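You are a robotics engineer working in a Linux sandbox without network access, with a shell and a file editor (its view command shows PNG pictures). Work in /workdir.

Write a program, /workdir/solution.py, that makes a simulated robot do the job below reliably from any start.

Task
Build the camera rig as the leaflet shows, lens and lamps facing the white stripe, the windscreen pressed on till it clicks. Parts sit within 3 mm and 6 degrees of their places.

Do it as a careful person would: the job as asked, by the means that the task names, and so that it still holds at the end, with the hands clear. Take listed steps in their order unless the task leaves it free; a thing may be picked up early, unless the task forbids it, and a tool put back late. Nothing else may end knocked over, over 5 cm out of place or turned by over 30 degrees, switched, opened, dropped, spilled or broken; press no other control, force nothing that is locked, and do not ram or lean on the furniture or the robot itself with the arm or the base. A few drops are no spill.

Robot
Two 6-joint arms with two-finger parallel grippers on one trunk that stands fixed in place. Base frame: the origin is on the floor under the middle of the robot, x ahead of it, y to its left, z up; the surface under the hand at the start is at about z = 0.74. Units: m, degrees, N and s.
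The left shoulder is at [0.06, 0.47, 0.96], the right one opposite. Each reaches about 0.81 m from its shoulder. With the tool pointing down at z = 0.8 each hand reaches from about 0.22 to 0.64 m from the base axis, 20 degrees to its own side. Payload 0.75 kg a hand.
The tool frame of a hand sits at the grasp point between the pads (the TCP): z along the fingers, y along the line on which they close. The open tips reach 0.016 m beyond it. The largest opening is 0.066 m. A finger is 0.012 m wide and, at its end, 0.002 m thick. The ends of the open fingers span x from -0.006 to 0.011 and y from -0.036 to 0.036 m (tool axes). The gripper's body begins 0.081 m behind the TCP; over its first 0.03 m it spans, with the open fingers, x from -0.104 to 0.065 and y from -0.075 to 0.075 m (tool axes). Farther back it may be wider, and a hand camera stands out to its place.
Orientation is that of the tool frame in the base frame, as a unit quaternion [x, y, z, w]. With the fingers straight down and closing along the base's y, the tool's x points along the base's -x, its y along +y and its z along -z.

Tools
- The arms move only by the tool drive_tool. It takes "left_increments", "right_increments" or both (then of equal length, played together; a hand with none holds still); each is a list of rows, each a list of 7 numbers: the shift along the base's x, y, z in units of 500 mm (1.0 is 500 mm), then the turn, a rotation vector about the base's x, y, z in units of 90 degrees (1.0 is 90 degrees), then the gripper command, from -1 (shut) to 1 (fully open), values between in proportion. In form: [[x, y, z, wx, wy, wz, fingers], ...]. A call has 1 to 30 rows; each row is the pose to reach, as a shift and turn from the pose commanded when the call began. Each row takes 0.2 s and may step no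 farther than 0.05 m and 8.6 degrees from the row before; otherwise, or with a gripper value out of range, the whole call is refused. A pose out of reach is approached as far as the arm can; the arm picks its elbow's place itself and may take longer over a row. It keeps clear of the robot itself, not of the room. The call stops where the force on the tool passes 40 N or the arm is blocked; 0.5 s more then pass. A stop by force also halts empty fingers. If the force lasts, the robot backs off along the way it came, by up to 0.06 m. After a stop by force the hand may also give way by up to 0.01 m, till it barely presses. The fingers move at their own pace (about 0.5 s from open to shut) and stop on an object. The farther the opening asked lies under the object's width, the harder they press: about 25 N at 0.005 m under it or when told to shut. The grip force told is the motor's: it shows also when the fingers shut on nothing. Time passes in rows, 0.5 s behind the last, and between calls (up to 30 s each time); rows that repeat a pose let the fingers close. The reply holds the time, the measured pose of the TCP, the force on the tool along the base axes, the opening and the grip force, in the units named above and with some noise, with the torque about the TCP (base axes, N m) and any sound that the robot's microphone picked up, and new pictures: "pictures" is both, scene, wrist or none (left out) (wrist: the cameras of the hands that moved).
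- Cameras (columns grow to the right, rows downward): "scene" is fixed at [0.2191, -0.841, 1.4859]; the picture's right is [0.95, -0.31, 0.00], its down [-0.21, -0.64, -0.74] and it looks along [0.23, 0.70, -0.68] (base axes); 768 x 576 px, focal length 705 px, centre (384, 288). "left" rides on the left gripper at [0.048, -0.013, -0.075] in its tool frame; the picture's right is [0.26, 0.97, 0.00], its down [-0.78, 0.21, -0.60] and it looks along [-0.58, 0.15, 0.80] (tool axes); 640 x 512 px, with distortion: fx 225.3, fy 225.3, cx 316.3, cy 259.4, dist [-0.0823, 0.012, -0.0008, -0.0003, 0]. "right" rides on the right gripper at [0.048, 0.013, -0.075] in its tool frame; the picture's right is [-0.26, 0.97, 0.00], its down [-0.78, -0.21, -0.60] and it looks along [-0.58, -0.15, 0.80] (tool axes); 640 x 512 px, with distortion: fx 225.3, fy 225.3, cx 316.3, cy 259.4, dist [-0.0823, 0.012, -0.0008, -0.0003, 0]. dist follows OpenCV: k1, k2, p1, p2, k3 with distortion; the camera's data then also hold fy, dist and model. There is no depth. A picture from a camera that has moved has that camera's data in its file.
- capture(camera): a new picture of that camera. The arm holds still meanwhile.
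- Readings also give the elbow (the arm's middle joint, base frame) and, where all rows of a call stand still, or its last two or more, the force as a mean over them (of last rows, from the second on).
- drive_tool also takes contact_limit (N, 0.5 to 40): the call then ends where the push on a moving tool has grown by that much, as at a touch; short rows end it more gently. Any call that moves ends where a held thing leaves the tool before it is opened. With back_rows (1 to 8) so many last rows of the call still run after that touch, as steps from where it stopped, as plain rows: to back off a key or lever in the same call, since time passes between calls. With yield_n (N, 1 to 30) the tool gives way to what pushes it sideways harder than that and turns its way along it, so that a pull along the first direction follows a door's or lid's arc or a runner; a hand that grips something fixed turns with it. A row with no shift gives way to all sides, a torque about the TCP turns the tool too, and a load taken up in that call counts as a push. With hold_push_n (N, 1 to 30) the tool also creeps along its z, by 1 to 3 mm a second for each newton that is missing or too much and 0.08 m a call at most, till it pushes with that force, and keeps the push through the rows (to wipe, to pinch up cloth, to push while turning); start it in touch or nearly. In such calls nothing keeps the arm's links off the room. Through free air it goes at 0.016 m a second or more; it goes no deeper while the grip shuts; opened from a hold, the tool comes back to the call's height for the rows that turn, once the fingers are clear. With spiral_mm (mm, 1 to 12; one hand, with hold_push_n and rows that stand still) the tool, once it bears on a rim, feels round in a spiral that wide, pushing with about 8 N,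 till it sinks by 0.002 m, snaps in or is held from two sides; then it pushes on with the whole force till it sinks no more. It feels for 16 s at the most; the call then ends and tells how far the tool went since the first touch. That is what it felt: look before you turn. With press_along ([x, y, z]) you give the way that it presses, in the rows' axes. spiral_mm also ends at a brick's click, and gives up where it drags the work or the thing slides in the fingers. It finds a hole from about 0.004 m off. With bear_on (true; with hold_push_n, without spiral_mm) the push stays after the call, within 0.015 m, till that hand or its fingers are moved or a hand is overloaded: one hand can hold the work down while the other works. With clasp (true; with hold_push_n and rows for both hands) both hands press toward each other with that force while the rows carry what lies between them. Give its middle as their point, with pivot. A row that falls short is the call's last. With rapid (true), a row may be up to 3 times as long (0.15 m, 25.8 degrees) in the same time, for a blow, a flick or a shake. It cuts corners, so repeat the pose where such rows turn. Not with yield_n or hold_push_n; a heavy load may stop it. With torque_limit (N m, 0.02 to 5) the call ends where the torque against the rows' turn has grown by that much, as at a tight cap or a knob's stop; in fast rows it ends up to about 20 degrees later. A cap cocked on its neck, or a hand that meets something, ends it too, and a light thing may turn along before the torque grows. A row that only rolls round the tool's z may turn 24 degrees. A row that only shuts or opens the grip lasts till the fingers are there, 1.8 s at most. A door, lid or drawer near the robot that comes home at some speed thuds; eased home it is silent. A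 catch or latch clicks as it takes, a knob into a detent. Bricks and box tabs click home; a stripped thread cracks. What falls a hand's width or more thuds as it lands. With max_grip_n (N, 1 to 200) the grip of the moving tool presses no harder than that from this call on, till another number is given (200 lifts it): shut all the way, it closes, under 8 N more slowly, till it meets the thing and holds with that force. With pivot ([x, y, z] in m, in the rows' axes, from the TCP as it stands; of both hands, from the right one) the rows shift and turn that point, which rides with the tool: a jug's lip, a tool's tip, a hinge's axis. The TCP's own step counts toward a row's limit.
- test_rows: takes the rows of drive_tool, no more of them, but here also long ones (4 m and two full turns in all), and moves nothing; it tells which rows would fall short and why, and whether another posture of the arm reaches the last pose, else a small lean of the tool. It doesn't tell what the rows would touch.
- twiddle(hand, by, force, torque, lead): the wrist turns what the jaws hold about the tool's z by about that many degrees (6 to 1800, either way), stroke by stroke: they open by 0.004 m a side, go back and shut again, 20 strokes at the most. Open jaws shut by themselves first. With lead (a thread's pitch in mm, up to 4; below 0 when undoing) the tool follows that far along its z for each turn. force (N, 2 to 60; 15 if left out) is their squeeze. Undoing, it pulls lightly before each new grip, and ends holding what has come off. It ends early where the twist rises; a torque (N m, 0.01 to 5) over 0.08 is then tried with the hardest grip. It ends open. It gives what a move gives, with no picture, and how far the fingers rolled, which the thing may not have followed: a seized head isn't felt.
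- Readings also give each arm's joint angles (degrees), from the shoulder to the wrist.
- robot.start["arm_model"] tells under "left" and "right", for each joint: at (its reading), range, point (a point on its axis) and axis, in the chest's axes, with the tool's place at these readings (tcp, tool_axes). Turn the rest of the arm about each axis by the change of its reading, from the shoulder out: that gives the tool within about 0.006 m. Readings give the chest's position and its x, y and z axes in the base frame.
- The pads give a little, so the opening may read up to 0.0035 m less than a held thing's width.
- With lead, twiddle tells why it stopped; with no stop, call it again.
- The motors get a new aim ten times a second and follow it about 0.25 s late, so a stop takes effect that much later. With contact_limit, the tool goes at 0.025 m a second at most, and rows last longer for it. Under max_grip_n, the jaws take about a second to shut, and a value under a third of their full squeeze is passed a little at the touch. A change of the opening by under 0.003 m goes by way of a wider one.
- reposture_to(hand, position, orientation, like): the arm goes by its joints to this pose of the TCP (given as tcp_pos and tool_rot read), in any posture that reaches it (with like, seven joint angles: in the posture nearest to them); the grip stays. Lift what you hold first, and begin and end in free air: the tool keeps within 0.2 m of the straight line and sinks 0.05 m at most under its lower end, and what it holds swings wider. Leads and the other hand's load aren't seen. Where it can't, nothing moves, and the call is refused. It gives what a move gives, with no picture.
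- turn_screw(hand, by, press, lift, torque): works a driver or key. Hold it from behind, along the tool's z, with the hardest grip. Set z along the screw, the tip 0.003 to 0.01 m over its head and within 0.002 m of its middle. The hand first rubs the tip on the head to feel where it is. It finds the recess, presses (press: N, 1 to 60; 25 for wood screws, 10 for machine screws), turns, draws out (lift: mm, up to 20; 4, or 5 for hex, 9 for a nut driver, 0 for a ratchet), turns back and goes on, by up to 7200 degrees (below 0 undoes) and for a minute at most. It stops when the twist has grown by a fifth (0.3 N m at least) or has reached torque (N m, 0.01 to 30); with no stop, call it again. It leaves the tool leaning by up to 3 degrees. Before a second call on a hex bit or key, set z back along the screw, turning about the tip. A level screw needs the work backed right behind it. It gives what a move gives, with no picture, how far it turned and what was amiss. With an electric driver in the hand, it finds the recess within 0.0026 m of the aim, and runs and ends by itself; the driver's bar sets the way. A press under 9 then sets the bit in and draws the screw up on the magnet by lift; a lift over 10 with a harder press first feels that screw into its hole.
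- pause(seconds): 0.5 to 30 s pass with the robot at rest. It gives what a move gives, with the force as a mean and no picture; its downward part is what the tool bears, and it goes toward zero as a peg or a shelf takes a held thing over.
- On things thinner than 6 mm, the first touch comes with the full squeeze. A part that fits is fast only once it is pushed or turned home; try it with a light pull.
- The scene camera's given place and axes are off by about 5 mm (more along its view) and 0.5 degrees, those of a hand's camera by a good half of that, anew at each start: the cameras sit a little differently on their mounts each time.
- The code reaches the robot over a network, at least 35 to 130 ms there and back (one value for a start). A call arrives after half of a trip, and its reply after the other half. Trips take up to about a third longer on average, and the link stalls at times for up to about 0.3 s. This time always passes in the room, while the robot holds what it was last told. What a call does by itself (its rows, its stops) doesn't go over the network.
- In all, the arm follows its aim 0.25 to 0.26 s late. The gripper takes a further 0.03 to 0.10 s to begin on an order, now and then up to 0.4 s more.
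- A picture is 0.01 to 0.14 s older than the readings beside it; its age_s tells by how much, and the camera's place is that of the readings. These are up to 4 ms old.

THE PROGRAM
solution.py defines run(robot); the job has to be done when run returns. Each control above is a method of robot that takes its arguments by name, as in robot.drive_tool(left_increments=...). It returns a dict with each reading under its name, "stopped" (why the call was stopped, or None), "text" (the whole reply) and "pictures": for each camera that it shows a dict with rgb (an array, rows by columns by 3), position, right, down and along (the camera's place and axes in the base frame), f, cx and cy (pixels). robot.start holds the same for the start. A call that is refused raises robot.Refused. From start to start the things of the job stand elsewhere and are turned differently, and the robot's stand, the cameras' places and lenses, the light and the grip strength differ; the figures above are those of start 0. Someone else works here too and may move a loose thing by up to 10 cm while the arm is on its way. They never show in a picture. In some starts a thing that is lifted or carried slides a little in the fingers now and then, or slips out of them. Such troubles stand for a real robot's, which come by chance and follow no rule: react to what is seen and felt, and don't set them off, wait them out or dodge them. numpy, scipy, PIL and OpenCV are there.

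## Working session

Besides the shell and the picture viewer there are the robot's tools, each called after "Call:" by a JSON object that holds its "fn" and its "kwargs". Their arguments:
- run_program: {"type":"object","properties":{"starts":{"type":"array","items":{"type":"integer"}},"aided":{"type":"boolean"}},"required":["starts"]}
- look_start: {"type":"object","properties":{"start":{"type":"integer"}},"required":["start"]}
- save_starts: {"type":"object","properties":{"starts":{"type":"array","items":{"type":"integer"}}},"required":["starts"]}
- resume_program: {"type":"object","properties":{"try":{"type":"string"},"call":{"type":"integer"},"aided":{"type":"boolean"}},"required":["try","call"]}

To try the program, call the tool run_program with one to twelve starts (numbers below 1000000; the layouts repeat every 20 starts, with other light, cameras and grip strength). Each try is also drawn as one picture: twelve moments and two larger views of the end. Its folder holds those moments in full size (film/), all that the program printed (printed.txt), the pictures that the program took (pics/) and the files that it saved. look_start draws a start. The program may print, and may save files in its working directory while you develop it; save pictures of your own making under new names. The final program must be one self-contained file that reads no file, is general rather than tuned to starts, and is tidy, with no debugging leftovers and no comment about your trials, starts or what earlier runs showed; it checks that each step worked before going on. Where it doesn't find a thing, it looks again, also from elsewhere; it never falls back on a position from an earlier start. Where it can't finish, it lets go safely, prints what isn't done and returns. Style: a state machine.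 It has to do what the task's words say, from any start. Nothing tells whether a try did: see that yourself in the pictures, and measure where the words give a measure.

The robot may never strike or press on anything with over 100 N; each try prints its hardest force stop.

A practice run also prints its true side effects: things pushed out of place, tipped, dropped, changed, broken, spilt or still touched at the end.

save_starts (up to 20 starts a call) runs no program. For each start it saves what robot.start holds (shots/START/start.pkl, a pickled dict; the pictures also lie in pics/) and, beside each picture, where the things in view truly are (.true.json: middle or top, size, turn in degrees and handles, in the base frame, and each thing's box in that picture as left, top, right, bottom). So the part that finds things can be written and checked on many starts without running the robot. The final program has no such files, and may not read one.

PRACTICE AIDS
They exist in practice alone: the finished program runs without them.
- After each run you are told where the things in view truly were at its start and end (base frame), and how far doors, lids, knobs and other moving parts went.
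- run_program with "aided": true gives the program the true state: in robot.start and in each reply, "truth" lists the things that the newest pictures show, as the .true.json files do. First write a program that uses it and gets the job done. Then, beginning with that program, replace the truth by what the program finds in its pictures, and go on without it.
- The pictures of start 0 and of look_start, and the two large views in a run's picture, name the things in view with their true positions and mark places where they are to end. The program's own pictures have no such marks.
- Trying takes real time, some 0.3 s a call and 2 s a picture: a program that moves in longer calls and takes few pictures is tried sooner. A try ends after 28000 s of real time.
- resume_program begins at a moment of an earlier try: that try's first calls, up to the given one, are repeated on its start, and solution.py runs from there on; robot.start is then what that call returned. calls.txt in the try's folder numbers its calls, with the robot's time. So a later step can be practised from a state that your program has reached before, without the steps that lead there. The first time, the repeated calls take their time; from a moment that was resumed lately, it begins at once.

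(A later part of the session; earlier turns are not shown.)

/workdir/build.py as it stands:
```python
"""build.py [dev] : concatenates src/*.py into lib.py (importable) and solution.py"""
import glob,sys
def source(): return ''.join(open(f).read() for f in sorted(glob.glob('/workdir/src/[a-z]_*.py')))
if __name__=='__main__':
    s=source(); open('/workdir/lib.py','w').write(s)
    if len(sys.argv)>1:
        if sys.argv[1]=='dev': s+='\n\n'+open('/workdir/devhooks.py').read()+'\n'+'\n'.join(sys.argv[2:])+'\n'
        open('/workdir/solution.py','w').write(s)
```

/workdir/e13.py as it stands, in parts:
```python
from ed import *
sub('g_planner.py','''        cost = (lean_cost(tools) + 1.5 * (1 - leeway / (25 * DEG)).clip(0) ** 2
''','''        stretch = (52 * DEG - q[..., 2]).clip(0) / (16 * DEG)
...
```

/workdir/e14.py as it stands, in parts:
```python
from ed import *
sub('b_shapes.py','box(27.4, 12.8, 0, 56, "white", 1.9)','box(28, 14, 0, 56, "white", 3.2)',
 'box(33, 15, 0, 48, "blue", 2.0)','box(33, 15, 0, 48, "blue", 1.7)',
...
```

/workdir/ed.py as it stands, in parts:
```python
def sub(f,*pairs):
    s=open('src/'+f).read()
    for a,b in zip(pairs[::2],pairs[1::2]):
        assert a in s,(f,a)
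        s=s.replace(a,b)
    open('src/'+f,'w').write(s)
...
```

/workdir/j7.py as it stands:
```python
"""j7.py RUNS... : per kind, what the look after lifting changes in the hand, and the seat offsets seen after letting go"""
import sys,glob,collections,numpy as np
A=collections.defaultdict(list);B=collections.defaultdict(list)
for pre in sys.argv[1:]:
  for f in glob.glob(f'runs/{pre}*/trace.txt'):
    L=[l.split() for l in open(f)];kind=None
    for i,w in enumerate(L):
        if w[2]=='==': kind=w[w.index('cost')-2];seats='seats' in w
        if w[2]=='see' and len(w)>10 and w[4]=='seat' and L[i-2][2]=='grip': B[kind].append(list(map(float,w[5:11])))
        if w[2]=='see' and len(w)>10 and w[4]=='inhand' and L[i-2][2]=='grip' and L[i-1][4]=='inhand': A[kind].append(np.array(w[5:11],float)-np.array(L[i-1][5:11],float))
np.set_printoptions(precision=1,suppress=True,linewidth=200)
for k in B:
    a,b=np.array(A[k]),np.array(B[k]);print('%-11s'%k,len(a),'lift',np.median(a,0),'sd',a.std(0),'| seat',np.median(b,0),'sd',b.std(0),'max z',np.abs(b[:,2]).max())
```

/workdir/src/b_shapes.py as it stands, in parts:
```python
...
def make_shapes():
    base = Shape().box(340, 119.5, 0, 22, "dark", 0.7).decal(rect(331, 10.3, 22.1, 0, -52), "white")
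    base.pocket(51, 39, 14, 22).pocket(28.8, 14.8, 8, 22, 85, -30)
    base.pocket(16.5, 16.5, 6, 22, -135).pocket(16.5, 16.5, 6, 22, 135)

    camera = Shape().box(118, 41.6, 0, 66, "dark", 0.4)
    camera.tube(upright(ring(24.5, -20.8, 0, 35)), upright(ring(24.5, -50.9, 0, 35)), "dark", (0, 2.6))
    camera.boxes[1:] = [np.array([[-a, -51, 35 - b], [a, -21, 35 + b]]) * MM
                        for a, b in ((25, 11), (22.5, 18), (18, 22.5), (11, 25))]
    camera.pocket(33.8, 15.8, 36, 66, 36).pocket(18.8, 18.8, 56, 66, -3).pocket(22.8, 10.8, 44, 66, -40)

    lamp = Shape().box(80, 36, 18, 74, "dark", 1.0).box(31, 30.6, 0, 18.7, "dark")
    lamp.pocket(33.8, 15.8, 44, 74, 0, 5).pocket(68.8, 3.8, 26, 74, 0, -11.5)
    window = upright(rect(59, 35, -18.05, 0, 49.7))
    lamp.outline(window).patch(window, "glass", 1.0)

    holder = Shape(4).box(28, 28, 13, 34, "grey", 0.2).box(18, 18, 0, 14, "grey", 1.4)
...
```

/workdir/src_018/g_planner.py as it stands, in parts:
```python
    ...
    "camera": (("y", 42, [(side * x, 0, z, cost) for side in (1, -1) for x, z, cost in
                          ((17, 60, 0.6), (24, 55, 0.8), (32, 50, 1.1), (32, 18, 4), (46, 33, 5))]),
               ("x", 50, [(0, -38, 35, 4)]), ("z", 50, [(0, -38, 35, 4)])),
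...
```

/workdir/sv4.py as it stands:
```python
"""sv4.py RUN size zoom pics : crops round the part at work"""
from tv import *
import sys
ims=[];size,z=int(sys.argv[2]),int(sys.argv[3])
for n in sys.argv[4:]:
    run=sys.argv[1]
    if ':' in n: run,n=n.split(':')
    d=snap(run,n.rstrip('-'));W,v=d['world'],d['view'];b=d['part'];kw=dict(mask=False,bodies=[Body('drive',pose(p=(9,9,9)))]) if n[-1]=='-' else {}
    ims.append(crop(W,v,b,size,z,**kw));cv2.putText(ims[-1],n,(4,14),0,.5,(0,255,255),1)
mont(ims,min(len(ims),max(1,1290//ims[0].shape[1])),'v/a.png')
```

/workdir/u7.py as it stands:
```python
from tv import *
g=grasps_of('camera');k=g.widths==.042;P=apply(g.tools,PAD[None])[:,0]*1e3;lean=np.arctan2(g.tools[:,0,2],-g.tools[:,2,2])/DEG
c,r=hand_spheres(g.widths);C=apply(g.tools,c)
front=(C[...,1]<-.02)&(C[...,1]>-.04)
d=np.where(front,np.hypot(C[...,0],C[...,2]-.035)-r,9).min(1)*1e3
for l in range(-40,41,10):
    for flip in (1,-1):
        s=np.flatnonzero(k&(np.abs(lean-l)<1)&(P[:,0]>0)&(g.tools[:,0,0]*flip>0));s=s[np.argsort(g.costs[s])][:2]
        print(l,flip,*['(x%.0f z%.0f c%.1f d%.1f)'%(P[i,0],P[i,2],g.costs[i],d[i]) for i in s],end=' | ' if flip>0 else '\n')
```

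```bash
cd /workdir && export OMP_NUM_THREADS=1 OPENBLAS_NUM_THREADS=1; cat > e16.py <<'E'
from ed import *
sub('g_planner.py','((17, 60, 0.6), (24, 55, 0.8), (32, 50, 1.1), (32, 18, 4), (46, 33, 5))','((36, 53, 1.2), (42, 53, 2.2), (36, 15, 4), (47, 33, 5))')
sub('b_shapes.py','for a, b in ((25, 11), (22.5, 18), (18, 22.5), (11, 25))]','for a, b in ((27, 12), (24, 19.5), (19.5, 24), (12, 27))]')
E
python e16.py; python u7.py; cat p1.py | head -30; grep -n "bounds\|\.boxes" src/*.py | grep -v b_shapes | cut -c1-140 | wc -l
```

```text
-40 1 (x38 z55 c1.5 d31.8) (x40 z58 c1.8 d34.6) | -40 -1 (x38 z55 c1.5 d30.4) (x40 z58 c1.8 d33.2)
-30 1 (x38 z56 c1.5 d32.2) (x39 z58 c1.8 d34.6) | -30 -1 (x38 z56 c1.5 d29.9) (x39 z58 c1.8 d32.5)
-20 1 (x36 z53 c1.2 d30.9) (x37 z56 c1.5 d32.8) | -20 -1 (x38 z59 c1.8 d32.1) (x42 z53 c2.2 d33.4)
-10 1 (x36 z53 c1.2 d32.2) (x37 z56 c1.5 d33.6) | -10 -1 (x37 z59 c1.8 d31.8) (x42 z53 c2.2 d34.4)
0 1 (x36 z53 c1.2 d32.4) (x36 z56 c1.5 d33.7) | 0 -1 (x36 z56 c1.5 d30.8) (x36 z59 c1.8 d31.9)
10 1 (x36 z53 c1.2 d32.4) (x35 z56 c1.5 d33.6) | 10 -1 (x35 z56 c1.5 d31.7) (x35 z59 c1.8 d32.2)
20 1 (x34 z59 c1.8 d33.3) (x42 z53 c2.2 d35.2) | 20 -1 (x34 z59 c1.8 d32.1) (x42 z53 c2.2 d36.5)
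30 1 (x42 z53 c2.2 d32.2) (x40 z56 c2.5 d33.2) | 30 -1 (x42 z53 c2.2 d35.3) (x40 z56 c2.5 d35.7)
40 1 (x36 z61 c5.2 d31.4) | 40 -1 (x42 z53 c2.2 d32.7) (x40 z55 c2.5 d32.9)
from tv import *
import sys
def layout(k):
    r=pickle.load(open(f'shots/{k}/start.pkl','rb'));W=World(r)
    R=[dict(truth=json.load(open(f'shots/{k}/pics/000_{c}.true.json'))['things']) for c in('scene',)+HANDS]
    if glob.glob(f'runs/009_start{k+20}'): R+=[e['reply'] for e in pickle.load(open(f'runs/009_start{k+20}/log.pkl','rb'))]
    for kind,T in truths(R): W.add(kind,T,spread(1,1))
    if k==18: W.add('battery',pose(rot_z(-1*DEG+np.pi/2),[.493,-.211,.74])@SHAPES['battery'].rests()[2],spread(1,1))
    return W
if __name__=='__main__':
  for k in map(int,sys.argv[1:]):
    W=layout(k);P=Planner(W);placed={'base':W.of_kind('base')[0]};out=[];t=time.process_time()
    for st in STEPS:
        if st.host not in placed: continue
        parts=[b for b in W.of_kind(st.kind) if b not in placed.values()]
        if not parts: out.append('-');continue
        seat=placed[st.host].place()@pose(p=np.array(st.foot)*MM);txt=st.kind[:3]+':'
        for n in range(3):
            ways=[(P.pick(p,seat,st),p) for p in parts];ways=[w for w in ways if w[0]]
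            if not ways: txt+='NONE';parts[0].T=seat;placed[st.name]=parts[0];break
            w,p=min(ways,key=lambda w:w[0].cost);lean=np.arccos(-(w.target@w.tool)[2,2])/DEG
            txt+='%s%.0f/%.1f'%(w.hand[0].upper(),lean,w.cost)
            p.T=w.target;parts=[p]
            if w.seats: p.T=seat;placed[st.name]=p;break
            txt+='>'
        out.append(txt)
    print(k,'%.0fs'%(time.process_time()-t),*out,flush=True)
15
```

```bash
cd /workdir && export OMP_NUM_THREADS=1 OPENBLAS_NUM_THREADS=1; python build.py dev "MAX_CLOCK=1700" && tail -3 solution.py && cat smoke.py | head -20
```

```text
    if not str(a[0]).endswith('DROP'): _print(*(str(x)[:900 if 'Traceback' in str(x) else 200 if str(x)[0] == '{' else 70] for x in a))

MAX_CLOCK=1700
"""smoke.py RUN lastcall : replays a run's replies into the current solution.py, only to catch exceptions"""
import sys,os,glob
from rp import *
m=module('/workdir/solution.py');R=Replay(glob.glob(f'runs/{sys.argv[1]}*')[0],int(sys.argv[2]))
for e in R.L:
    for p in e.get('reply',{}).get('pictures',{}).values(): p['file']='/workdir/'+p['file'] if p['file'] else None
os.makedirs('/tmp/smoke',exist_ok=True);os.chdir('/tmp/smoke')
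try: m.run(R)
except End: pass
print(''.join(open('trace.txt').readlines()[-3:]))
```

```bash
cd /workdir && export OMP_NUM_THREADS=1 OPENBLAS_NUM_THREADS=1; timeout 400 python smoke.py 018_start125 26 2>&1 | tail -8 | cut -c1-200
```

```text
clock 82 calls 27 real 42 cpu 42 mem 285 {}
25 76 check -> CHOOSE
25 76 == remote remote right cost 4.5 stop lean 0>0 w 28
26 82   travel 15 tool 169.2 189.3 -68.1 0.3 0.2 135.0 | F 3.4 -5.7 -1.0 w 56.6
```

Call:
{"fn": "run_program", "kwargs": {"starts": [143,145,146,148,150,151,153,155,157,144,149,142], "aided": true}}

```text
start 143: the program ran to its end; ended at 592 s after 307 calls; force stops 0; side effects: none; picture: runs/019_start143/film.png
truly, at the start (base frame, m): rig base middle [0.445, -0.056, 0.751], turned -103.0 degrees; camera riser middle [0.269, -0.004, 0.758], turned 102.0 degrees; video camera middle [0.249, -0.166, 0.773], turned -65.0 degrees; blue battery middle [0.523, 0.271, 0.764], turned -136.0 degrees; memory drive middle [0.259, -0.282, 0.768], turned -91.0 degrees; microphone holder middle [0.398, -0.268, 0.757], turned -72.0 degrees; pencil microphone middle [0.535, 0.175, 0.772], turned 120.0 degrees; shutter remote middle [0.422, -0.406, 0.768], turned -26.0 degrees; lamp pole middle [0.313, 0.185, 0.788], turned -97.0 degrees; panel lamp middle [0.283, 0.419, 0.777], turned -11.0 degrees; amber filter middle [0.323, 0.274, 0.781], turned -97.0 degrees; blue battery middle [0.434, 0.272, 0.764], turned -150.0 degrees; lamp pole middle [0.329, -0.291, 0.788], turned -91.0 degrees; panel lamp middle [0.532, -0.312, 0.777], turned -144.0 degrees; amber filter middle [0.329, -0.381, 0.781], turned -91.0 degrees; blue battery middle [0.355, -0.488, 0.764], turned 15.0 degrees
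truly, at the end (base frame, m): rig base middle [0.445, -0.056, 0.751], turned -103.0 degrees; camera riser middle [0.445, -0.056, 0.772], turned 77.0 degrees; video camera middle [0.43, -0.052, 0.813], turned -104.0 degrees; blue battery middle [0.481, 0.075, 0.884], turned -103.0 degrees; memory drive middle [0.455, -0.016, 0.846], turned 76.0 degrees; microphone holder middle [0.446, -0.052, 0.853], turned -104.0 degrees; pencil microphone middle [0.446, -0.052, 0.885], turned 132.0 degrees; shutter remote middle [0.396, -0.132, 0.776], turned -103.0 degrees; lamp pole middle [0.476, 0.075, 0.788], turned -103.0 degrees; panel lamp middle [0.476, 0.075, 0.853], turned -103.0 degrees; amber filter middle [0.465, 0.077, 0.877], turned -103.0 degrees; blue battery middle [0.419, -0.188, 0.884], turned -102.0 degrees; lamp pole middle [0.414, -0.187, 0.788], turned -13.0 degrees; panel lamp middle [0.414, -0.187, 0.853], turned -102.0 degrees; amber filter middle [0.403, -0.185, 0.877], turned -102.0 degrees; blue battery middle [0.437, -0.09, 0.84], turned 76.0 degrees
right lamp: the part lies the other way round
The rig is built.
clock 592 calls 307 real 1368 cpu 131 mem 302 {'right lamp': 1, 'right battery': 1}

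start 145: the program ran to its end; ended at 1099 s after 422 calls; force stops 1, the hardest at 47 N; side effects: none; picture: runs/019_start145/film.png
truly, at the start (base frame, m): rig base middle [0.429, 0.051, 0.751], turned 90.0 degrees; camera riser middle [0.368, 0.386, 0.758], turned -86.0 degrees; video camera middle [0.254, 0.061, 0.773], turned -6.0 degrees; blue battery middle [0.445, 0.29, 0.764], turned -127.0 degrees; memory drive middle [0.271, -0.229, 0.768], turned -88.0 degrees; microphone holder middle [0.534, 0.125, 0.757], turned -45.0 degrees; pencil microphone middle [0.424, 0.412, 0.772], turned -52.0 degrees; shutter remote middle [0.43, -0.161, 0.768], turned 75.0 degrees; lamp pole middle [0.29, 0.273, 0.788], turned -88.0 degrees; panel lamp middle [0.558, 0.297, 0.777], turned -35.0 degrees; amber filter middle [0.285, 0.362, 0.781], turned -88.0 degrees; blue battery middle [0.215, 0.147, 0.764], turned -81.0 degrees; lamp pole middle [0.342, -0.235, 0.788], turned -88.0 degrees; panel lamp middle [0.542, -0.078, 0.777], turned -89.0 degrees; amber filter middle [0.346, -0.325, 0.781], turned -88.0 degrees; blue battery middle [0.259, -0.047, 0.764], turned -66.0 degrees
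truly, at the end (base frame, m): rig base middle [0.429, 0.051, 0.751], turned 90.0 degrees; camera riser middle [0.429, 0.051, 0.772], turned -90.0 degrees; video camera middle [0.443, 0.05, 0.813], turned 90.0 degrees; blue battery middle [0.429, 0.087, 0.84], turned -90.0 degrees; microphone holder middle [0.428, 0.048, 0.853], turned -90.0 degrees; pencil microphone middle [0.429, 0.047, 0.885], turned 70.0 degrees; shutter remote middle [0.459, 0.135, 0.776], turned -90.0 degrees; lamp pole middle [0.29, 0.273, 0.788], turned -88.0 degrees; panel lamp middle [0.558, 0.297, 0.777], turned -34.0 degrees; amber filter middle [0.285, 0.362, 0.781], turned -88.0 degrees; blue battery middle [0.215, 0.147, 0.764], turned -81.0 degrees; lamp pole middle [0.342, -0.235, 0.788], turned -88.0 degrees; panel lamp middle [0.543, -0.078, 0.777], turned -89.0 degrees; amber filter middle [0.346, -0.325, 0.781], turned -88.0 degrees; blue battery middle [0.318, 0.025, 0.747], turned 151.0 degrees; green windscreen middle [0.595, 0.178, 0.762], turned -168.0 degrees
windscreen: no click
windscreen: the part has slid in the fingers
windscreen: the part lies the other way round
windscreen: no click
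windscreen: the part has slid in the fingers
windscreen: stopped in row 3 (right hand): the held thing left the too
windscreen: stopped in row 4 (left hand): the held thing left the tool
camera battery: stopped in row 2 (left hand): the force on the tool pa
camera battery: the part has slid in the fingers
camera battery: the part has slid in the fingers
camera battery: the part isn't in its place
camera battery: the part lies the other way round
camera battery: stopped in row 15 (left hand): the held thing left the
windscreen: the part lies the other way round
Not done: windscreen, left pole, right pole, left lamp, right lamp, le
clock 1099 calls 422 real 2172 cpu 301 mem 295 {'remote': 1, 'drive': 1, 'camera battery': 13, 'windscreen': 16}

start 146: the program ran to its end; ended at 318 s after 164 calls; force stops 0; side effects: none; picture: runs/019_start146/film.png
truly, at the start (base frame, m): rig base middle [0.506, 0.005, 0.751], turned -83.0 degrees; camera riser middle [0.341, 0.121, 0.758], turned 59.0 degrees; video camera middle [0.308, -0.045, 0.773], turned -159.0 degrees; blue battery middle [0.514, 0.449, 0.764], turned 176.0 degrees; memory drive middle [0.286, -0.209, 0.768], turned -97.0 degrees; microphone holder middle [0.237, -0.141, 0.757], turned 7.0 degrees; pencil microphone middle [0.254, 0.157, 0.772], turned -80.0 degrees; shutter remote middle [0.702, -0.293, 0.768], turned -142.0 degrees; lamp pole middle [0.395, 0.246, 0.788], turned -86.0 degrees; panel lamp middle [0.564, 0.288, 0.777], turned 162.0 degrees; amber filter middle [0.387, 0.335, 0.781], turned -86.0 degrees; blue battery middle [0.464, 0.334, 0.764], turned -28.0 degrees; lamp pole middle [0.355, -0.225, 0.788], turned -97.0 degrees; panel lamp middle [0.467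, -0.282, 0.777], turned -5.0 degrees; amber filter middle [0.345, -0.314, 0.781], turned -97.0 degrees; blue battery middle [0.481, -0.342, 0.764], turned -61.0 degrees
truly, at the end (base frame, m): rig base middle [0.506, 0.005, 0.751], turned -83.0 degrees; camera riser middle [0.506, 0.005, 0.772], turned -83.0 degrees; video camera middle [0.492, 0.003, 0.813], turned -84.0 degrees; blue battery middle [0.514, 0.449, 0.764], turned 176.0 degrees; memory drive middle [0.29, -0.207, 0.768], turned -98.0 degrees; microphone holder middle [0.237, -0.141, 0.757], turned 7.0 degrees; shutter remote middle [0.487, -0.083, 0.776], turned -83.0 degrees; panel lamp middle [0.564, 0.288, 0.777], turned 162.0 degrees; blue battery middle [0.464, 0.334, 0.764], turned -28.0 degrees; lamp pole middle [0.357, -0.224, 0.788], turned -98.0 degrees; panel lamp middle [0.467, -0.282, 0.777], turned -5.0 degrees; amber filter middle [0.347, -0.313, 0.781], turned -98.0 degrees; blue battery middle [0.481, -0.342, 0.764], turned -61.0 degrees; green windscreen middle [0.718, -0.201, 0.76], turned -84.0 degrees; parts block middle [0.351, 0.292, 0.749], turned -86.0 degrees; parts block middle [0.311, -0.268, 0.749], turned -98.0 degrees
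drive: can't see how the part sits in the hand
drive: can't see how the part sits in the hand
drive: can't see how the part sits in the hand
drive: can't see how the part sits in the hand
drive: can't see how the part sits in the hand
drive: can't see how the part sits in the hand
drive: can't see how the part sits in the hand
drive: can't see how the part sits in the hand
drive: can't see how the part sits in the hand
drive: can't see how the part sits in the hand
drive: can't see how the part sits in the hand
drive: can't see how the part sits in the hand
drive: can't see how the part sits in the hand
drive: can't see how the part sits in the hand
drive: can't see how the part sits in the hand
drive: can't see how the part sits in the hand
drive: can't see how the part sits in the hand
drive: can't see how the part sits in the hand
Not done: drive, camera battery, holder, microphone, windscreen, left 
clock 318 calls 164 real 805 cpu 66 mem 299 {'drive': 18}

start 148: the program ran to its end; ended at 686 s after 354 calls; force stops 0; side effects: none; picture: runs/019_start148/film.png
truly, at the start (base frame, m): rig base middle [0.47, 0.15, 0.751], turned -90.0 degrees; camera riser middle [0.309, 0.219, 0.758], turned -110.0 degrees; video camera middle [0.315, 0.064, 0.773], turned 30.0 degrees; blue battery middle [0.351, 0.326, 0.764], turned -67.0 degrees; memory drive middle [0.305, -0.114, 0.768], turned -103.0 degrees; microphone holder middle [0.426, -0.314, 0.757], turned -164.0 degrees; pencil microphone middle [0.508, 0.472, 0.772], turned -76.0 degrees; shutter remote middle [0.709, -0.198, 0.768], turned 154.0 degrees; lamp pole middle [0.374, 0.402, 0.788], turned -89.0 degrees; panel lamp middle [0.583, 0.413, 0.777], turned 26.0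 degrees; amber filter middle [0.371, 0.492, 0.781], turned -89.0 degrees; blue battery middle [0.234, 0.308, 0.764], turned 106.0 degrees; lamp pole middle [0.371, -0.138, 0.788], turned -103.0 degrees; panel lamp middle [0.585, -0.007, 0.777], turned -178.0 degrees; amber filter middle [0.352, -0.226, 0.781], turned -103.0 degrees; blue battery middle [0.253, -0.04, 0.764], turned -54.0 degrees
truly, at the end (base frame, m): rig base middle [0.47, 0.15, 0.751], turned -90.0 degrees; camera riser middle [0.47, 0.15, 0.772], turned -90.0 degrees; video camera middle [0.455, 0.149, 0.813], turned -89.0 degrees; blue battery middle [0.471, 0.113, 0.84], turned -89.0 degrees; memory drive middle [0.469, 0.189, 0.846], turned -89.0 degrees; microphone holder middle [0.471, 0.152, 0.853], turned -179.0 degrees; pencil microphone middle [0.471, 0.152, 0.885], turned -111.0 degrees; shutter remote middle [0.44, 0.065, 0.776], turned -90.0 degrees; lamp pole middle [0.47, 0.285, 0.788], turned 1.0 degrees; panel lamp middle [0.47, 0.285, 0.853], turned -88.0 degrees; amber filter middle [0.458, 0.284, 0.877], turned -88.0 degrees; lamp pole middle [0.47, 0.015, 0.788], turned 0.0 degrees; panel lamp middle [0.47, 0.015, 0.853], turned -90.0 degrees; blue battery middle [0.475, 0.286, 0.884], turned -88.0 degrees; green windscreen middle [0.471, 0.152, 0.913], turned 119.0 degrees; parts block middle [0.332, 0.452, 0.749], turned -88.0 degrees
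left filter: the part has slid in the fingers
The rig is built.
clock 686 calls 354 real 1579 cpu 150 mem 302 {'riser': 2, 'holder': 1, 'left filter': 1}

start 150: the program ran to its end; ended at 718 s after 345 calls; force stops 0; side effects: none; picture: runs/019_start150/film.png
truly, at the start (base frame, m): rig base middle [0.52, 0.1, 0.751], turned -90.0 degrees; camera riser middle [0.405, 0.171, 0.758], turned -130.0 degrees; video camera middle [0.383, -0.007, 0.773], turned -65.0 degrees; blue battery middle [0.603, 0.381, 0.764], turned -69.0 degrees; memory drive middle [0.416, -0.154, 0.768], turned -102.0 degrees; microphone holder middle [0.317, -0.256, 0.757], turned -65.0 degrees; pencil microphone middle [0.331, 0.093, 0.772], turned -104.0 degrees; shutter remote middle [0.633, -0.281, 0.768], turned -115.0 degrees; lamp pole middle [0.479, 0.379, 0.788], turned -87.0 degrees; panel lamp middle [0.659, 0.213, 0.777], turned -98.0 degrees; amber filter middle [0.472, 0.469, 0.781], turned -87.0 degrees; blue battery middle [0.388, 0.275, 0.764], turned 118.0 degrees; lamp pole middle [0.483, -0.177, 0.788], turned -102.0 degrees; panel lamp middle [0.587, -0.145, 0.777], turned 99.0 degrees; amber filter middle [0.465, -0.265, 0.781], turned -102.0 degrees; blue battery middle [0.298, -0.185, 0.764], turned 61.0 degrees
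truly, at the end (base frame, m): rig base middle [0.52, 0.1, 0.751], turned -90.0 degrees; camera riser middle [0.52, 0.1, 0.772], turned -91.0 degrees; video camera middle [0.505, 0.101, 0.813], turned -91.0 degrees; blue battery middle [0.52, 0.064, 0.84], turned -91.0 degrees; memory drive middle [0.521, 0.14, 0.846], turned -91.0 degrees; microphone holder middle [0.52, 0.103, 0.853], turned 179.0 degrees; pencil microphone middle [0.52, 0.103, 0.885], turned -59.0 degrees; shutter remote middle [0.49, 0.015, 0.776], turned -90.0 degrees; lamp pole middle [0.52, 0.235, 0.788], turned -90.0 degrees; panel lamp middle [0.52, 0.235, 0.853], turned -90.0 degrees; amber filter middle [0.509, 0.235, 0.877], turned -90.0 degrees; blue battery middle [0.525, 0.235, 0.884], turned 90.0 degrees; lamp pole middle [0.52, -0.035, 0.788], turned -180.0 degrees; panel lamp middle [0.52, -0.035, 0.853], turned -90.0 degrees; amber filter middle [0.508, -0.035, 0.877], turned -90.0 degrees; blue battery middle [0.525, -0.035, 0.884], turned -91.0 degrees
The rig is built.
clock 718 calls 345 real 1619 cpu 162 mem 298 {'riser': 2, 'drive': 1, 'holder': 1, 'right lamp': 1}

start 151: the program ran to its end; ended at 673 s after 318 calls; force stops 0; side effects: none; picture: runs/019_start151/film.png
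truly, at the start (base frame, m): rig base middle [0.459, -0.049, 0.751], turned -90.0 degrees; camera riser middle [0.304, 0.031, 0.758], turned 96.0 degrees; video camera middle [0.281, -0.106, 0.773], turned -100.0 degrees; blue battery middle [0.347, 0.096, 0.764], turned -142.0 degrees; memory drive middle [0.341, -0.277, 0.768], turned -87.0 degrees; microphone holder middle [0.379, -0.464, 0.757], turned 169.0 degrees; pencil microphone middle [0.364, -0.053, 0.772], turned -18.0 degrees; shutter remote middle [0.537, -0.26, 0.768], turned 175.0 degrees; lamp pole middle [0.445, 0.239, 0.788], turned -90.0 degrees; panel lamp middle [0.577, 0.158, 0.777], turned -180.0 degrees; amber filter middle [0.445, 0.329, 0.781], turned -90.0 degrees; blue battery middle [0.262, 0.157, 0.764], turned -112.0 degrees; lamp pole middle [0.412, -0.281, 0.788], turned -87.0 degrees; panel lamp middle [0.504, -0.332, 0.777], turned 114.0 degrees; amber filter middle [0.417, -0.371, 0.781], turned -87.0 degrees; blue battery middle [0.355, -0.121, 0.764], turned 110.0 degrees
truly, at the end (base frame, m): rig base middle [0.459, -0.049, 0.751], turned -90.0 degrees; camera riser middle [0.459, -0.049, 0.772], turned 91.0 degrees; video camera middle [0.444, -0.049, 0.813], turned -89.0 degrees; blue battery middle [0.463, 0.085, 0.884], turned -89.0 degrees; memory drive middle [0.459, -0.009, 0.846], turned -90.0 degrees; microphone holder middle [0.459, -0.046, 0.853], turned -179.0 degrees; pencil microphone middle [0.459, -0.045, 0.885], turned -18.0 degrees; shutter remote middle [0.429, -0.134, 0.776], turned 91.0 degrees; lamp pole middle [0.458, 0.086, 0.788], turned -179.0 degrees; panel lamp middle [0.46, -0.184, 0.853], turned -90.0 degrees; amber filter middle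 [0.446, 0.086, 0.877], turned -89.0 degrees; blue battery middle [0.465, -0.185, 0.884], turned -90.0 degrees; lamp pole middle [0.46, -0.184, 0.788], turned -90.0 degrees; panel lamp middle [0.458, 0.086, 0.853], turned -89.0 degrees; amber filter middle [0.448, -0.185, 0.877], turned -90.0 degrees; blue battery middle [0.46, -0.085, 0.84], turned 91.0 degrees
riser: the part has slid in the fingers
The rig is built.
clock 673 calls 318 real 1486 cpu 172 mem 305 {'riser': 1, 'left lamp': 1, 'right lamp': 1}

start 153: the program ran to its end; ended at 692 s after 335 calls; force stops 0; side effects: none; picture: runs/019_start153/film.png
truly, at the start (base frame, m): rig base middle [0.478, 0.038, 0.751], turned 87.0 degrees; camera riser middle [0.605, 0.292, 0.758], turned -54.0 degrees; video camera middle [0.291, 0.025, 0.773], turned -176.0 degrees; blue battery middle [0.244, 0.128, 0.764], turned -178.0 degrees; memory drive middle [0.384, -0.22, 0.768], turned -91.0 degrees; microphone holder middle [0.255, -0.097, 0.757], turned -141.0 degrees; pencil microphone middle [0.606, 0.119, 0.772], turned -117.0 degrees; shutter remote middle [0.524, -0.258, 0.768], turned -177.0 degrees; lamp pole middle [0.386, 0.345, 0.788], turned -72.0 degrees; panel lamp middle [0.464, 0.321, 0.777], turned 80.0 degrees; amber filter middle [0.357, 0.43, 0.781], turned -72.0 degrees; blue battery middle [0.357, 0.193, 0.764], turned 125.0 degrees; lamp pole middle [0.454, -0.229, 0.788], turned -91.0 degrees; panel lamp middle [0.592, -0.112, 0.777], turned -106.0 degrees; amber filter middle [0.453, -0.319, 0.781], turned -91.0 degrees; blue battery middle [0.516, -0.206, 0.764], turned 4.0 degrees
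truly, at the end (base frame, m): rig base middle [0.478, 0.038, 0.751], turned 87.0 degrees; camera riser middle [0.478, 0.038, 0.772], turned -92.0 degrees; video camera middle [0.493, 0.038, 0.813], turned 88.0 degrees; blue battery middle [0.479, 0.173, 0.884], turned -94.0 degrees; memory drive middle [0.477, -0.001, 0.846], turned -92.0 degrees; microphone holder middle [0.478, 0.035, 0.853], turned -92.0 degrees; pencil microphone middle [0.479, 0.035, 0.885], turned -128.0 degrees; shutter remote middle [0.512, 0.121, 0.776], turned -92.0 degrees; lamp pole middle [0.484, 0.173, 0.788], turned -4.0 degrees; panel lamp middle [0.472, -0.097, 0.853], turned 88.0 degrees; amber filter middle [0.496, 0.172, 0.877], turned -94.0 degrees; blue battery middle [0.479, 0.074, 0.84], turned 88.0 degrees; lamp pole middle [0.472, -0.097, 0.788], turned -3.0 degrees; panel lamp middle [0.484, 0.173, 0.853], turned 86.0 degrees; amber filter middle [0.483, -0.097, 0.877], turned -92.0 degrees; blue battery middle [0.467, -0.097, 0.884], turned -92.0 degrees
The rig is built.
clock 692 calls 335 real 1554 cpu 152 mem 295 {'riser': 1, 'remote': 1, 'left lamp': 1, 'right lamp': 1}

start 155: the program ran to its end; ended at 648 s after 343 calls; force stops 0; side effects: none; picture: runs/019_start155/film.png
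truly, at the start (base frame, m): rig base middle [0.42, 0.1, 0.751], turned -90.0 degrees; camera riser middle [0.236, 0.25, 0.758], turned -76.0 degrees; video camera middle [0.25, 0.085, 0.773], turned -43.0 degrees; blue battery middle [0.303, 0.233, 0.764], turned 32.0 degrees; memory drive middle [0.224, -0.116, 0.768], turned -94.0 degrees; microphone holder middle [0.314, -0.042, 0.757], turned 15.0 degrees; pencil microphone middle [0.592, 0.278, 0.772], turned 169.0 degrees; shutter remote middle [0.446, -0.16, 0.768], turned 166.0 degrees; lamp pole middle [0.394, 0.362, 0.788], turned -116.0 degrees; panel lamp middle [0.552, 0.344, 0.777], turned 9.0 degrees; amber filter middle [0.432, 0.443, 0.781], turned -116.0 degrees; blue battery middle [0.243, 0.327, 0.764], turned 99.0 degrees; lamp pole middle [0.293, -0.129, 0.788], turned -94.0 degrees; panel lamp middle [0.366, -0.326, 0.777], turned -95.0 degrees; amber filter middle [0.288, -0.219, 0.781], turned -94.0 degrees; blue battery middle [0.367, -0.21, 0.764], turned 146.0 degrees
truly, at the end (base frame, m): rig base middle [0.42, 0.1, 0.751], turned -90.0 degrees; camera riser middle [0.42, 0.1, 0.772], turned -90.0 degrees; video camera middle [0.406, 0.1, 0.813], turned -91.0 degrees; blue battery middle [0.42, 0.064, 0.84], turned 89.0 degrees; memory drive middle [0.421, 0.139, 0.846], turned -92.0 degrees; microphone holder middle [0.421, 0.103, 0.853], turned -1.0 degrees; pencil microphone middle [0.421, 0.102, 0.885], turned 148.0 degrees; shutter remote middle [0.39, 0.015, 0.776], turned 90.0 degrees; lamp pole middle [0.42, 0.235, 0.788], turned -90.0 degrees; panel lamp middle [0.42, 0.235, 0.853], turned -90.0 degrees; amber filter middle [0.408, 0.235, 0.877], turned -90.0 degrees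; blue battery middle [0.425, 0.236, 0.884], turned 90.0 degrees; lamp pole middle [0.42, -0.035, 0.788], turned -90.0 degrees; panel lamp middle [0.42, -0.035, 0.853], turned -89.0 degrees; green windscreen middle [0.421, 0.102, 0.913], turned -136.0 degrees; parts block middle [0.379, 0.424, 0.749], turned -116.0 degrees
right pole: the part has slid in the fingers
The rig is built.
clock 647 calls 343 real 1521 cpu 133 mem 300 {'right pole': 1}

start 157: the program ran to its end; ended at 655 s after 347 calls; force stops 0; side effects: none; picture: runs/019_start157/film.png
truly, at the start (base frame, m): rig base middle [0.47, -0.05, 0.751], turned -90.0 degrees; camera riser middle [0.58, 0.223, 0.758], turned 143.0 degrees; video camera middle [0.337, -0.023, 0.773], turned -86.0 degrees; blue battery middle [0.275, 0.134, 0.764], turned 95.0 degrees; memory drive middle [0.345, -0.283, 0.768], turned -87.0 degrees; microphone holder middle [0.302, -0.206, 0.757], turned -52.0 degrees; pencil microphone middle [0.256, -0.006, 0.772], turned -177.0 degrees; shutter remote middle [0.576, -0.322, 0.768], turned 34.0 degrees; lamp pole middle [0.386, 0.225, 0.788], turned -105.0 degrees; panel lamp middle [0.605, -0.143, 0.777], turned 28.0 degrees; amber filter middle [0.407, 0.312, 0.781], turned -105.0 degrees; blue battery middle [0.241, 0.254, 0.764], turned -171.0 degrees; lamp pole middle [0.416, -0.288, 0.788], turned -87.0 degrees; panel lamp middle [0.308, -0.49, 0.777], turned -7.0 degrees; amber filter middle [0.421, -0.378, 0.781], turned -87.0 degrees; blue battery middle [0.544, -0.276, 0.764], turned 150.0 degrees
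truly, at the end (base frame, m): rig base middle [0.47, -0.05, 0.751], turned -90.0 degrees; camera riser middle [0.47, -0.05, 0.772], turned 91.0 degrees; video camera middle [0.455, -0.051, 0.813], turned -88.0 degrees; blue battery middle [0.475, 0.086, 0.884], turned 91.0 degrees; memory drive middle [0.468, -0.011, 0.846], turned 92.0 degrees; microphone holder middle [0.47, -0.047, 0.853], turned 92.0 degrees; pencil microphone middle [0.47, -0.048, 0.885], turned 128.0 degrees; shutter remote middle [0.44, -0.135, 0.776], turned 90.0 degrees; lamp pole middle [0.47, 0.085, 0.788], turned -180.0 degrees; panel lamp middle [0.47, -0.185, 0.853], turned -90.0 degrees; amber filter middle [0.458, 0.085, 0.877], turned -89.0 degrees; blue battery middle [0.476, -0.185, 0.884], turned 90.0 degrees; lamp pole middle [0.47, -0.185, 0.788], turned -90.0 degrees; panel lamp middle [0.47, 0.085, 0.853], turned -89.0 degrees; amber filter middle [0.459, -0.185, 0.877], turned -90.0 degrees; blue battery middle [0.472, -0.086, 0.84], turned 92.0 degrees
The rig is built.
clock 655 calls 347 real 1527 cpu 146 mem 303 {'left lamp': 1, 'right battery': 1}

start 144: the program ran to its end; ended at 556 s after 260 calls; force stops 0; side effects: none; picture: runs/019_start144/film.png
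truly, at the start (base frame, m): rig base middle [0.446, -0.052, 0.751], turned -93.0 degrees; camera riser middle [0.308, 0.082, 0.758], turned -11.0 degrees; video camera middle [0.289, -0.134, 0.773], turned -99.0 degrees; blue battery middle [0.271, -0.005, 0.764], turned -103.0 degrees; memory drive middle [0.352, -0.275, 0.768], turned -91.0 degrees; microphone holder middle [0.584, -0.146, 0.757], turned -112.0 degrees; pencil microphone middle [0.424, 0.457, 0.772], turned 62.0 degrees; shutter remote middle [0.514, -0.352, 0.768], turned 153.0 degrees; lamp pole middle [0.439, 0.218, 0.788], turned -92.0 degrees; panel lamp middle [0.584, 0.004, 0.777], turned -87.0 degrees; amber filter middle [0.441, 0.308, 0.781], turned -92.0 degrees; blue battery middle [0.522, 0.218, 0.764], turned -1.0 degrees; lamp pole middle [0.422, -0.285, 0.788], turned -91.0 degrees; panel lamp middle [0.703, -0.267, 0.777], turned 152.0 degrees; amber filter middle [0.421, -0.375, 0.781], turned -91.0 degrees; blue battery middle [0.287, -0.462, 0.764], turned 79.0 degrees
truly, at the end (base frame, m): rig base middle [0.446, -0.052, 0.751], turned -93.0 degrees; camera riser middle [0.445, -0.052, 0.772], turned -93.0 degrees; video camera middle [0.431, -0.052, 0.813], turned -93.0 degrees; blue battery middle [0.444, -0.089, 0.84], turned -93.0 degrees; memory drive middle [0.447, -0.013, 0.846], turned 87.0 degrees; microphone holder middle [0.446, -0.05, 0.853], turned -93.0 degrees; pencil microphone middle [0.445, -0.051, 0.885], turned -88.0 degrees; shutter remote middle [0.411, -0.136, 0.776], turned 87.0 degrees; lamp pole middle [0.453, 0.082, 0.788], turned -93.0 degrees; panel lamp middle [0.452, 0.082, 0.853], turned -93.0 degrees; amber filter middle [0.44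, 0.082, 0.877], turned -93.0 degrees; blue battery middle [0.457, 0.082, 0.884], turned -93.0 degrees; lamp pole middle [0.439, -0.187, 0.788], turned -94.0 degrees; panel lamp middle [0.439, -0.187, 0.853], turned -94.0 degrees; amber filter middle [0.427, -0.187, 0.877], turned -94.0 degrees; blue battery middle [0.444, -0.187, 0.884], turned 86.0 degrees
The rig is built.
clock 556 calls 260 real 1336 cpu 135 mem 298 {}

start 149: the program ran to its end; ended at 836 s after 473 calls; force stops 0; side effects: none; picture: runs/019_start149/film.png
truly, at the start (base frame, m): rig base middle [0.482, 0.005, 0.751], turned -90.0 degrees; camera riser middle [0.335, 0.195, 0.758], turned -97.0 degrees; video camera middle [0.28, -0.029, 0.773], turned -84.0 degrees; blue battery middle [0.249, 0.166, 0.764], turned -148.0 degrees; memory drive middle [0.339, -0.235, 0.768], turned -88.0 degrees; microphone holder middle [0.249, -0.42, 0.757], turned 4.0 degrees; pencil microphone middle [0.534, 0.361, 0.772], turned -29.0 degrees; shutter remote middle [0.257, -0.248, 0.768], turned -13.0 degrees; lamp pole middle [0.44, 0.294, 0.788], turned -89.0 degrees; panel lamp middle [0.555, 0.245, 0.777], turned -63.0 degrees; amber filter middle [0.438, 0.384, 0.781], turned -89.0 degrees; blue battery middle [0.4, 0.215, 0.764], turned -80.0 degrees; lamp pole middle [0.41, -0.241, 0.788], turned -88.0 degrees; panel lamp middle [0.553, -0.322, 0.777], turned 82.0 degrees; amber filter middle [0.414, -0.331, 0.781], turned -88.0 degrees; blue battery middle [0.381, -0.452, 0.764], turned 59.0 degrees
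truly, at the end (base frame, m): rig base middle [0.482, 0.005, 0.751], turned -90.0 degrees; camera riser middle [0.482, 0.004, 0.772], turned 91.0 degrees; video camera middle [0.467, 0.004, 0.813], turned -88.0 degrees; blue battery middle [0.488, -0.13, 0.884], turned 91.0 degrees; memory drive middle [0.481, 0.044, 0.846], turned 91.0 degrees; microphone holder middle [0.482, 0.007, 0.853], turned -88.0 degrees; pencil microphone middle [0.482, 0.007, 0.885], turned -141.0 degrees; shutter remote middle [0.453, -0.081, 0.776], turned -90.0 degrees; lamp pole middle [0.482, 0.14, 0.788], turned -90.0 degrees; panel lamp middle [0.482, 0.14, 0.853], turned -89.0 degrees; amber filter middle [0.47, 0.139, 0.877], turned -89.0 degrees; blue battery middle [0.487, 0.14, 0.884], turned -90.0 degrees; lamp pole middle [0.483, -0.13, 0.788], turned -89.0 degrees; panel lamp middle [0.483, -0.13, 0.853], turned -89.0 degrees; amber filter middle [0.471, -0.13, 0.877], turned -89.0 degrees; blue battery middle [0.484, -0.032, 0.84], turned -88.0 degrees
drive: the part won't go in
drive: the part won't go in
drive: the part won't go in
drive: the part won't go in
The rig is built.
clock 836 calls 473 real 1876 cpu 158 mem 303 {'drive': 5}

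start 142: the program ran to its end; ended at 686 s after 324 calls; force stops 0; side effects: none; picture: runs/019_start142/film.png
truly, at the start (base frame, m): rig base middle [0.528, -0.049, 0.751], turned -88.0 degrees; camera riser middle [0.584, 0.226, 0.758], turned -116.0 degrees; video camera middle [0.346, -0.079, 0.773], turned 159.0 degrees; blue battery middle [0.367, 0.007, 0.764], turned 26.0 degrees; memory drive middle [0.345, -0.243, 0.768], turned -104.0 degrees; microphone holder middle [0.574, -0.4, 0.757], turned 26.0 degrees; pencil microphone middle [0.665, 0.148, 0.772], turned -84.0 degrees; shutter remote middle [0.581, -0.336, 0.768], turned -66.0 degrees; lamp pole middle [0.407, 0.137, 0.788], turned -85.0 degrees; panel lamp middle [0.52, 0.187, 0.777], turned -87.0 degrees; amber filter middle [0.397, 0.227, 0.781], turned -85.0 degrees; blue battery middle [0.346, 0.338, 0.764], turned 17.0 degrees; lamp pole middle [0.411, -0.268, 0.788], turned -104.0 degrees; panel lamp middle [0.704, -0.415, 0.777], turned -8.0 degrees; amber filter middle [0.39, -0.356, 0.781], turned -104.0 degrees; blue battery middle [0.665, -0.298, 0.764], turned -56.0 degrees
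truly, at the end (base frame, m): rig base middle [0.528, -0.049, 0.751], turned -88.0 degrees; camera riser middle [0.528, -0.049, 0.772], turned 93.0 degrees; video camera middle [0.513, -0.05, 0.813], turned -86.0 degrees; blue battery middle [0.531, -0.085, 0.84], turned -86.0 degrees; memory drive middle [0.525, -0.009, 0.846], turned -85.0 degrees; microphone holder middle [0.528, -0.046, 0.853], turned -176.0 degrees; pencil microphone middle [0.528, -0.046, 0.885], turned -94.0 degrees; shutter remote middle [0.501, -0.135, 0.776], turned -88.0 degrees; lamp pole middle [0.523, 0.086, 0.788], turned 3.0 degrees; panel lamp middle [0.523, 0.087, 0.853], turned -87.0 degrees; amber filter middle [0.511, 0.086, 0.877], turned 93.0 degrees; blue battery middle [0.528, 0.086, 0.884], turned 93.0 degrees; lamp pole middle [0.533, -0.183, 0.788], turned -177.0 degrees; panel lamp middle [0.533, -0.183, 0.853], turned -87.0 degrees; amber filter middle [0.522, -0.184, 0.877], turned -87.0 degrees; blue battery middle [0.539, -0.183, 0.884], turned -87.0 degrees
The rig is built.
clock 686 calls 324 real 1473 cpu 146 mem 298 {'riser': 1, 'right lamp': 1}
```

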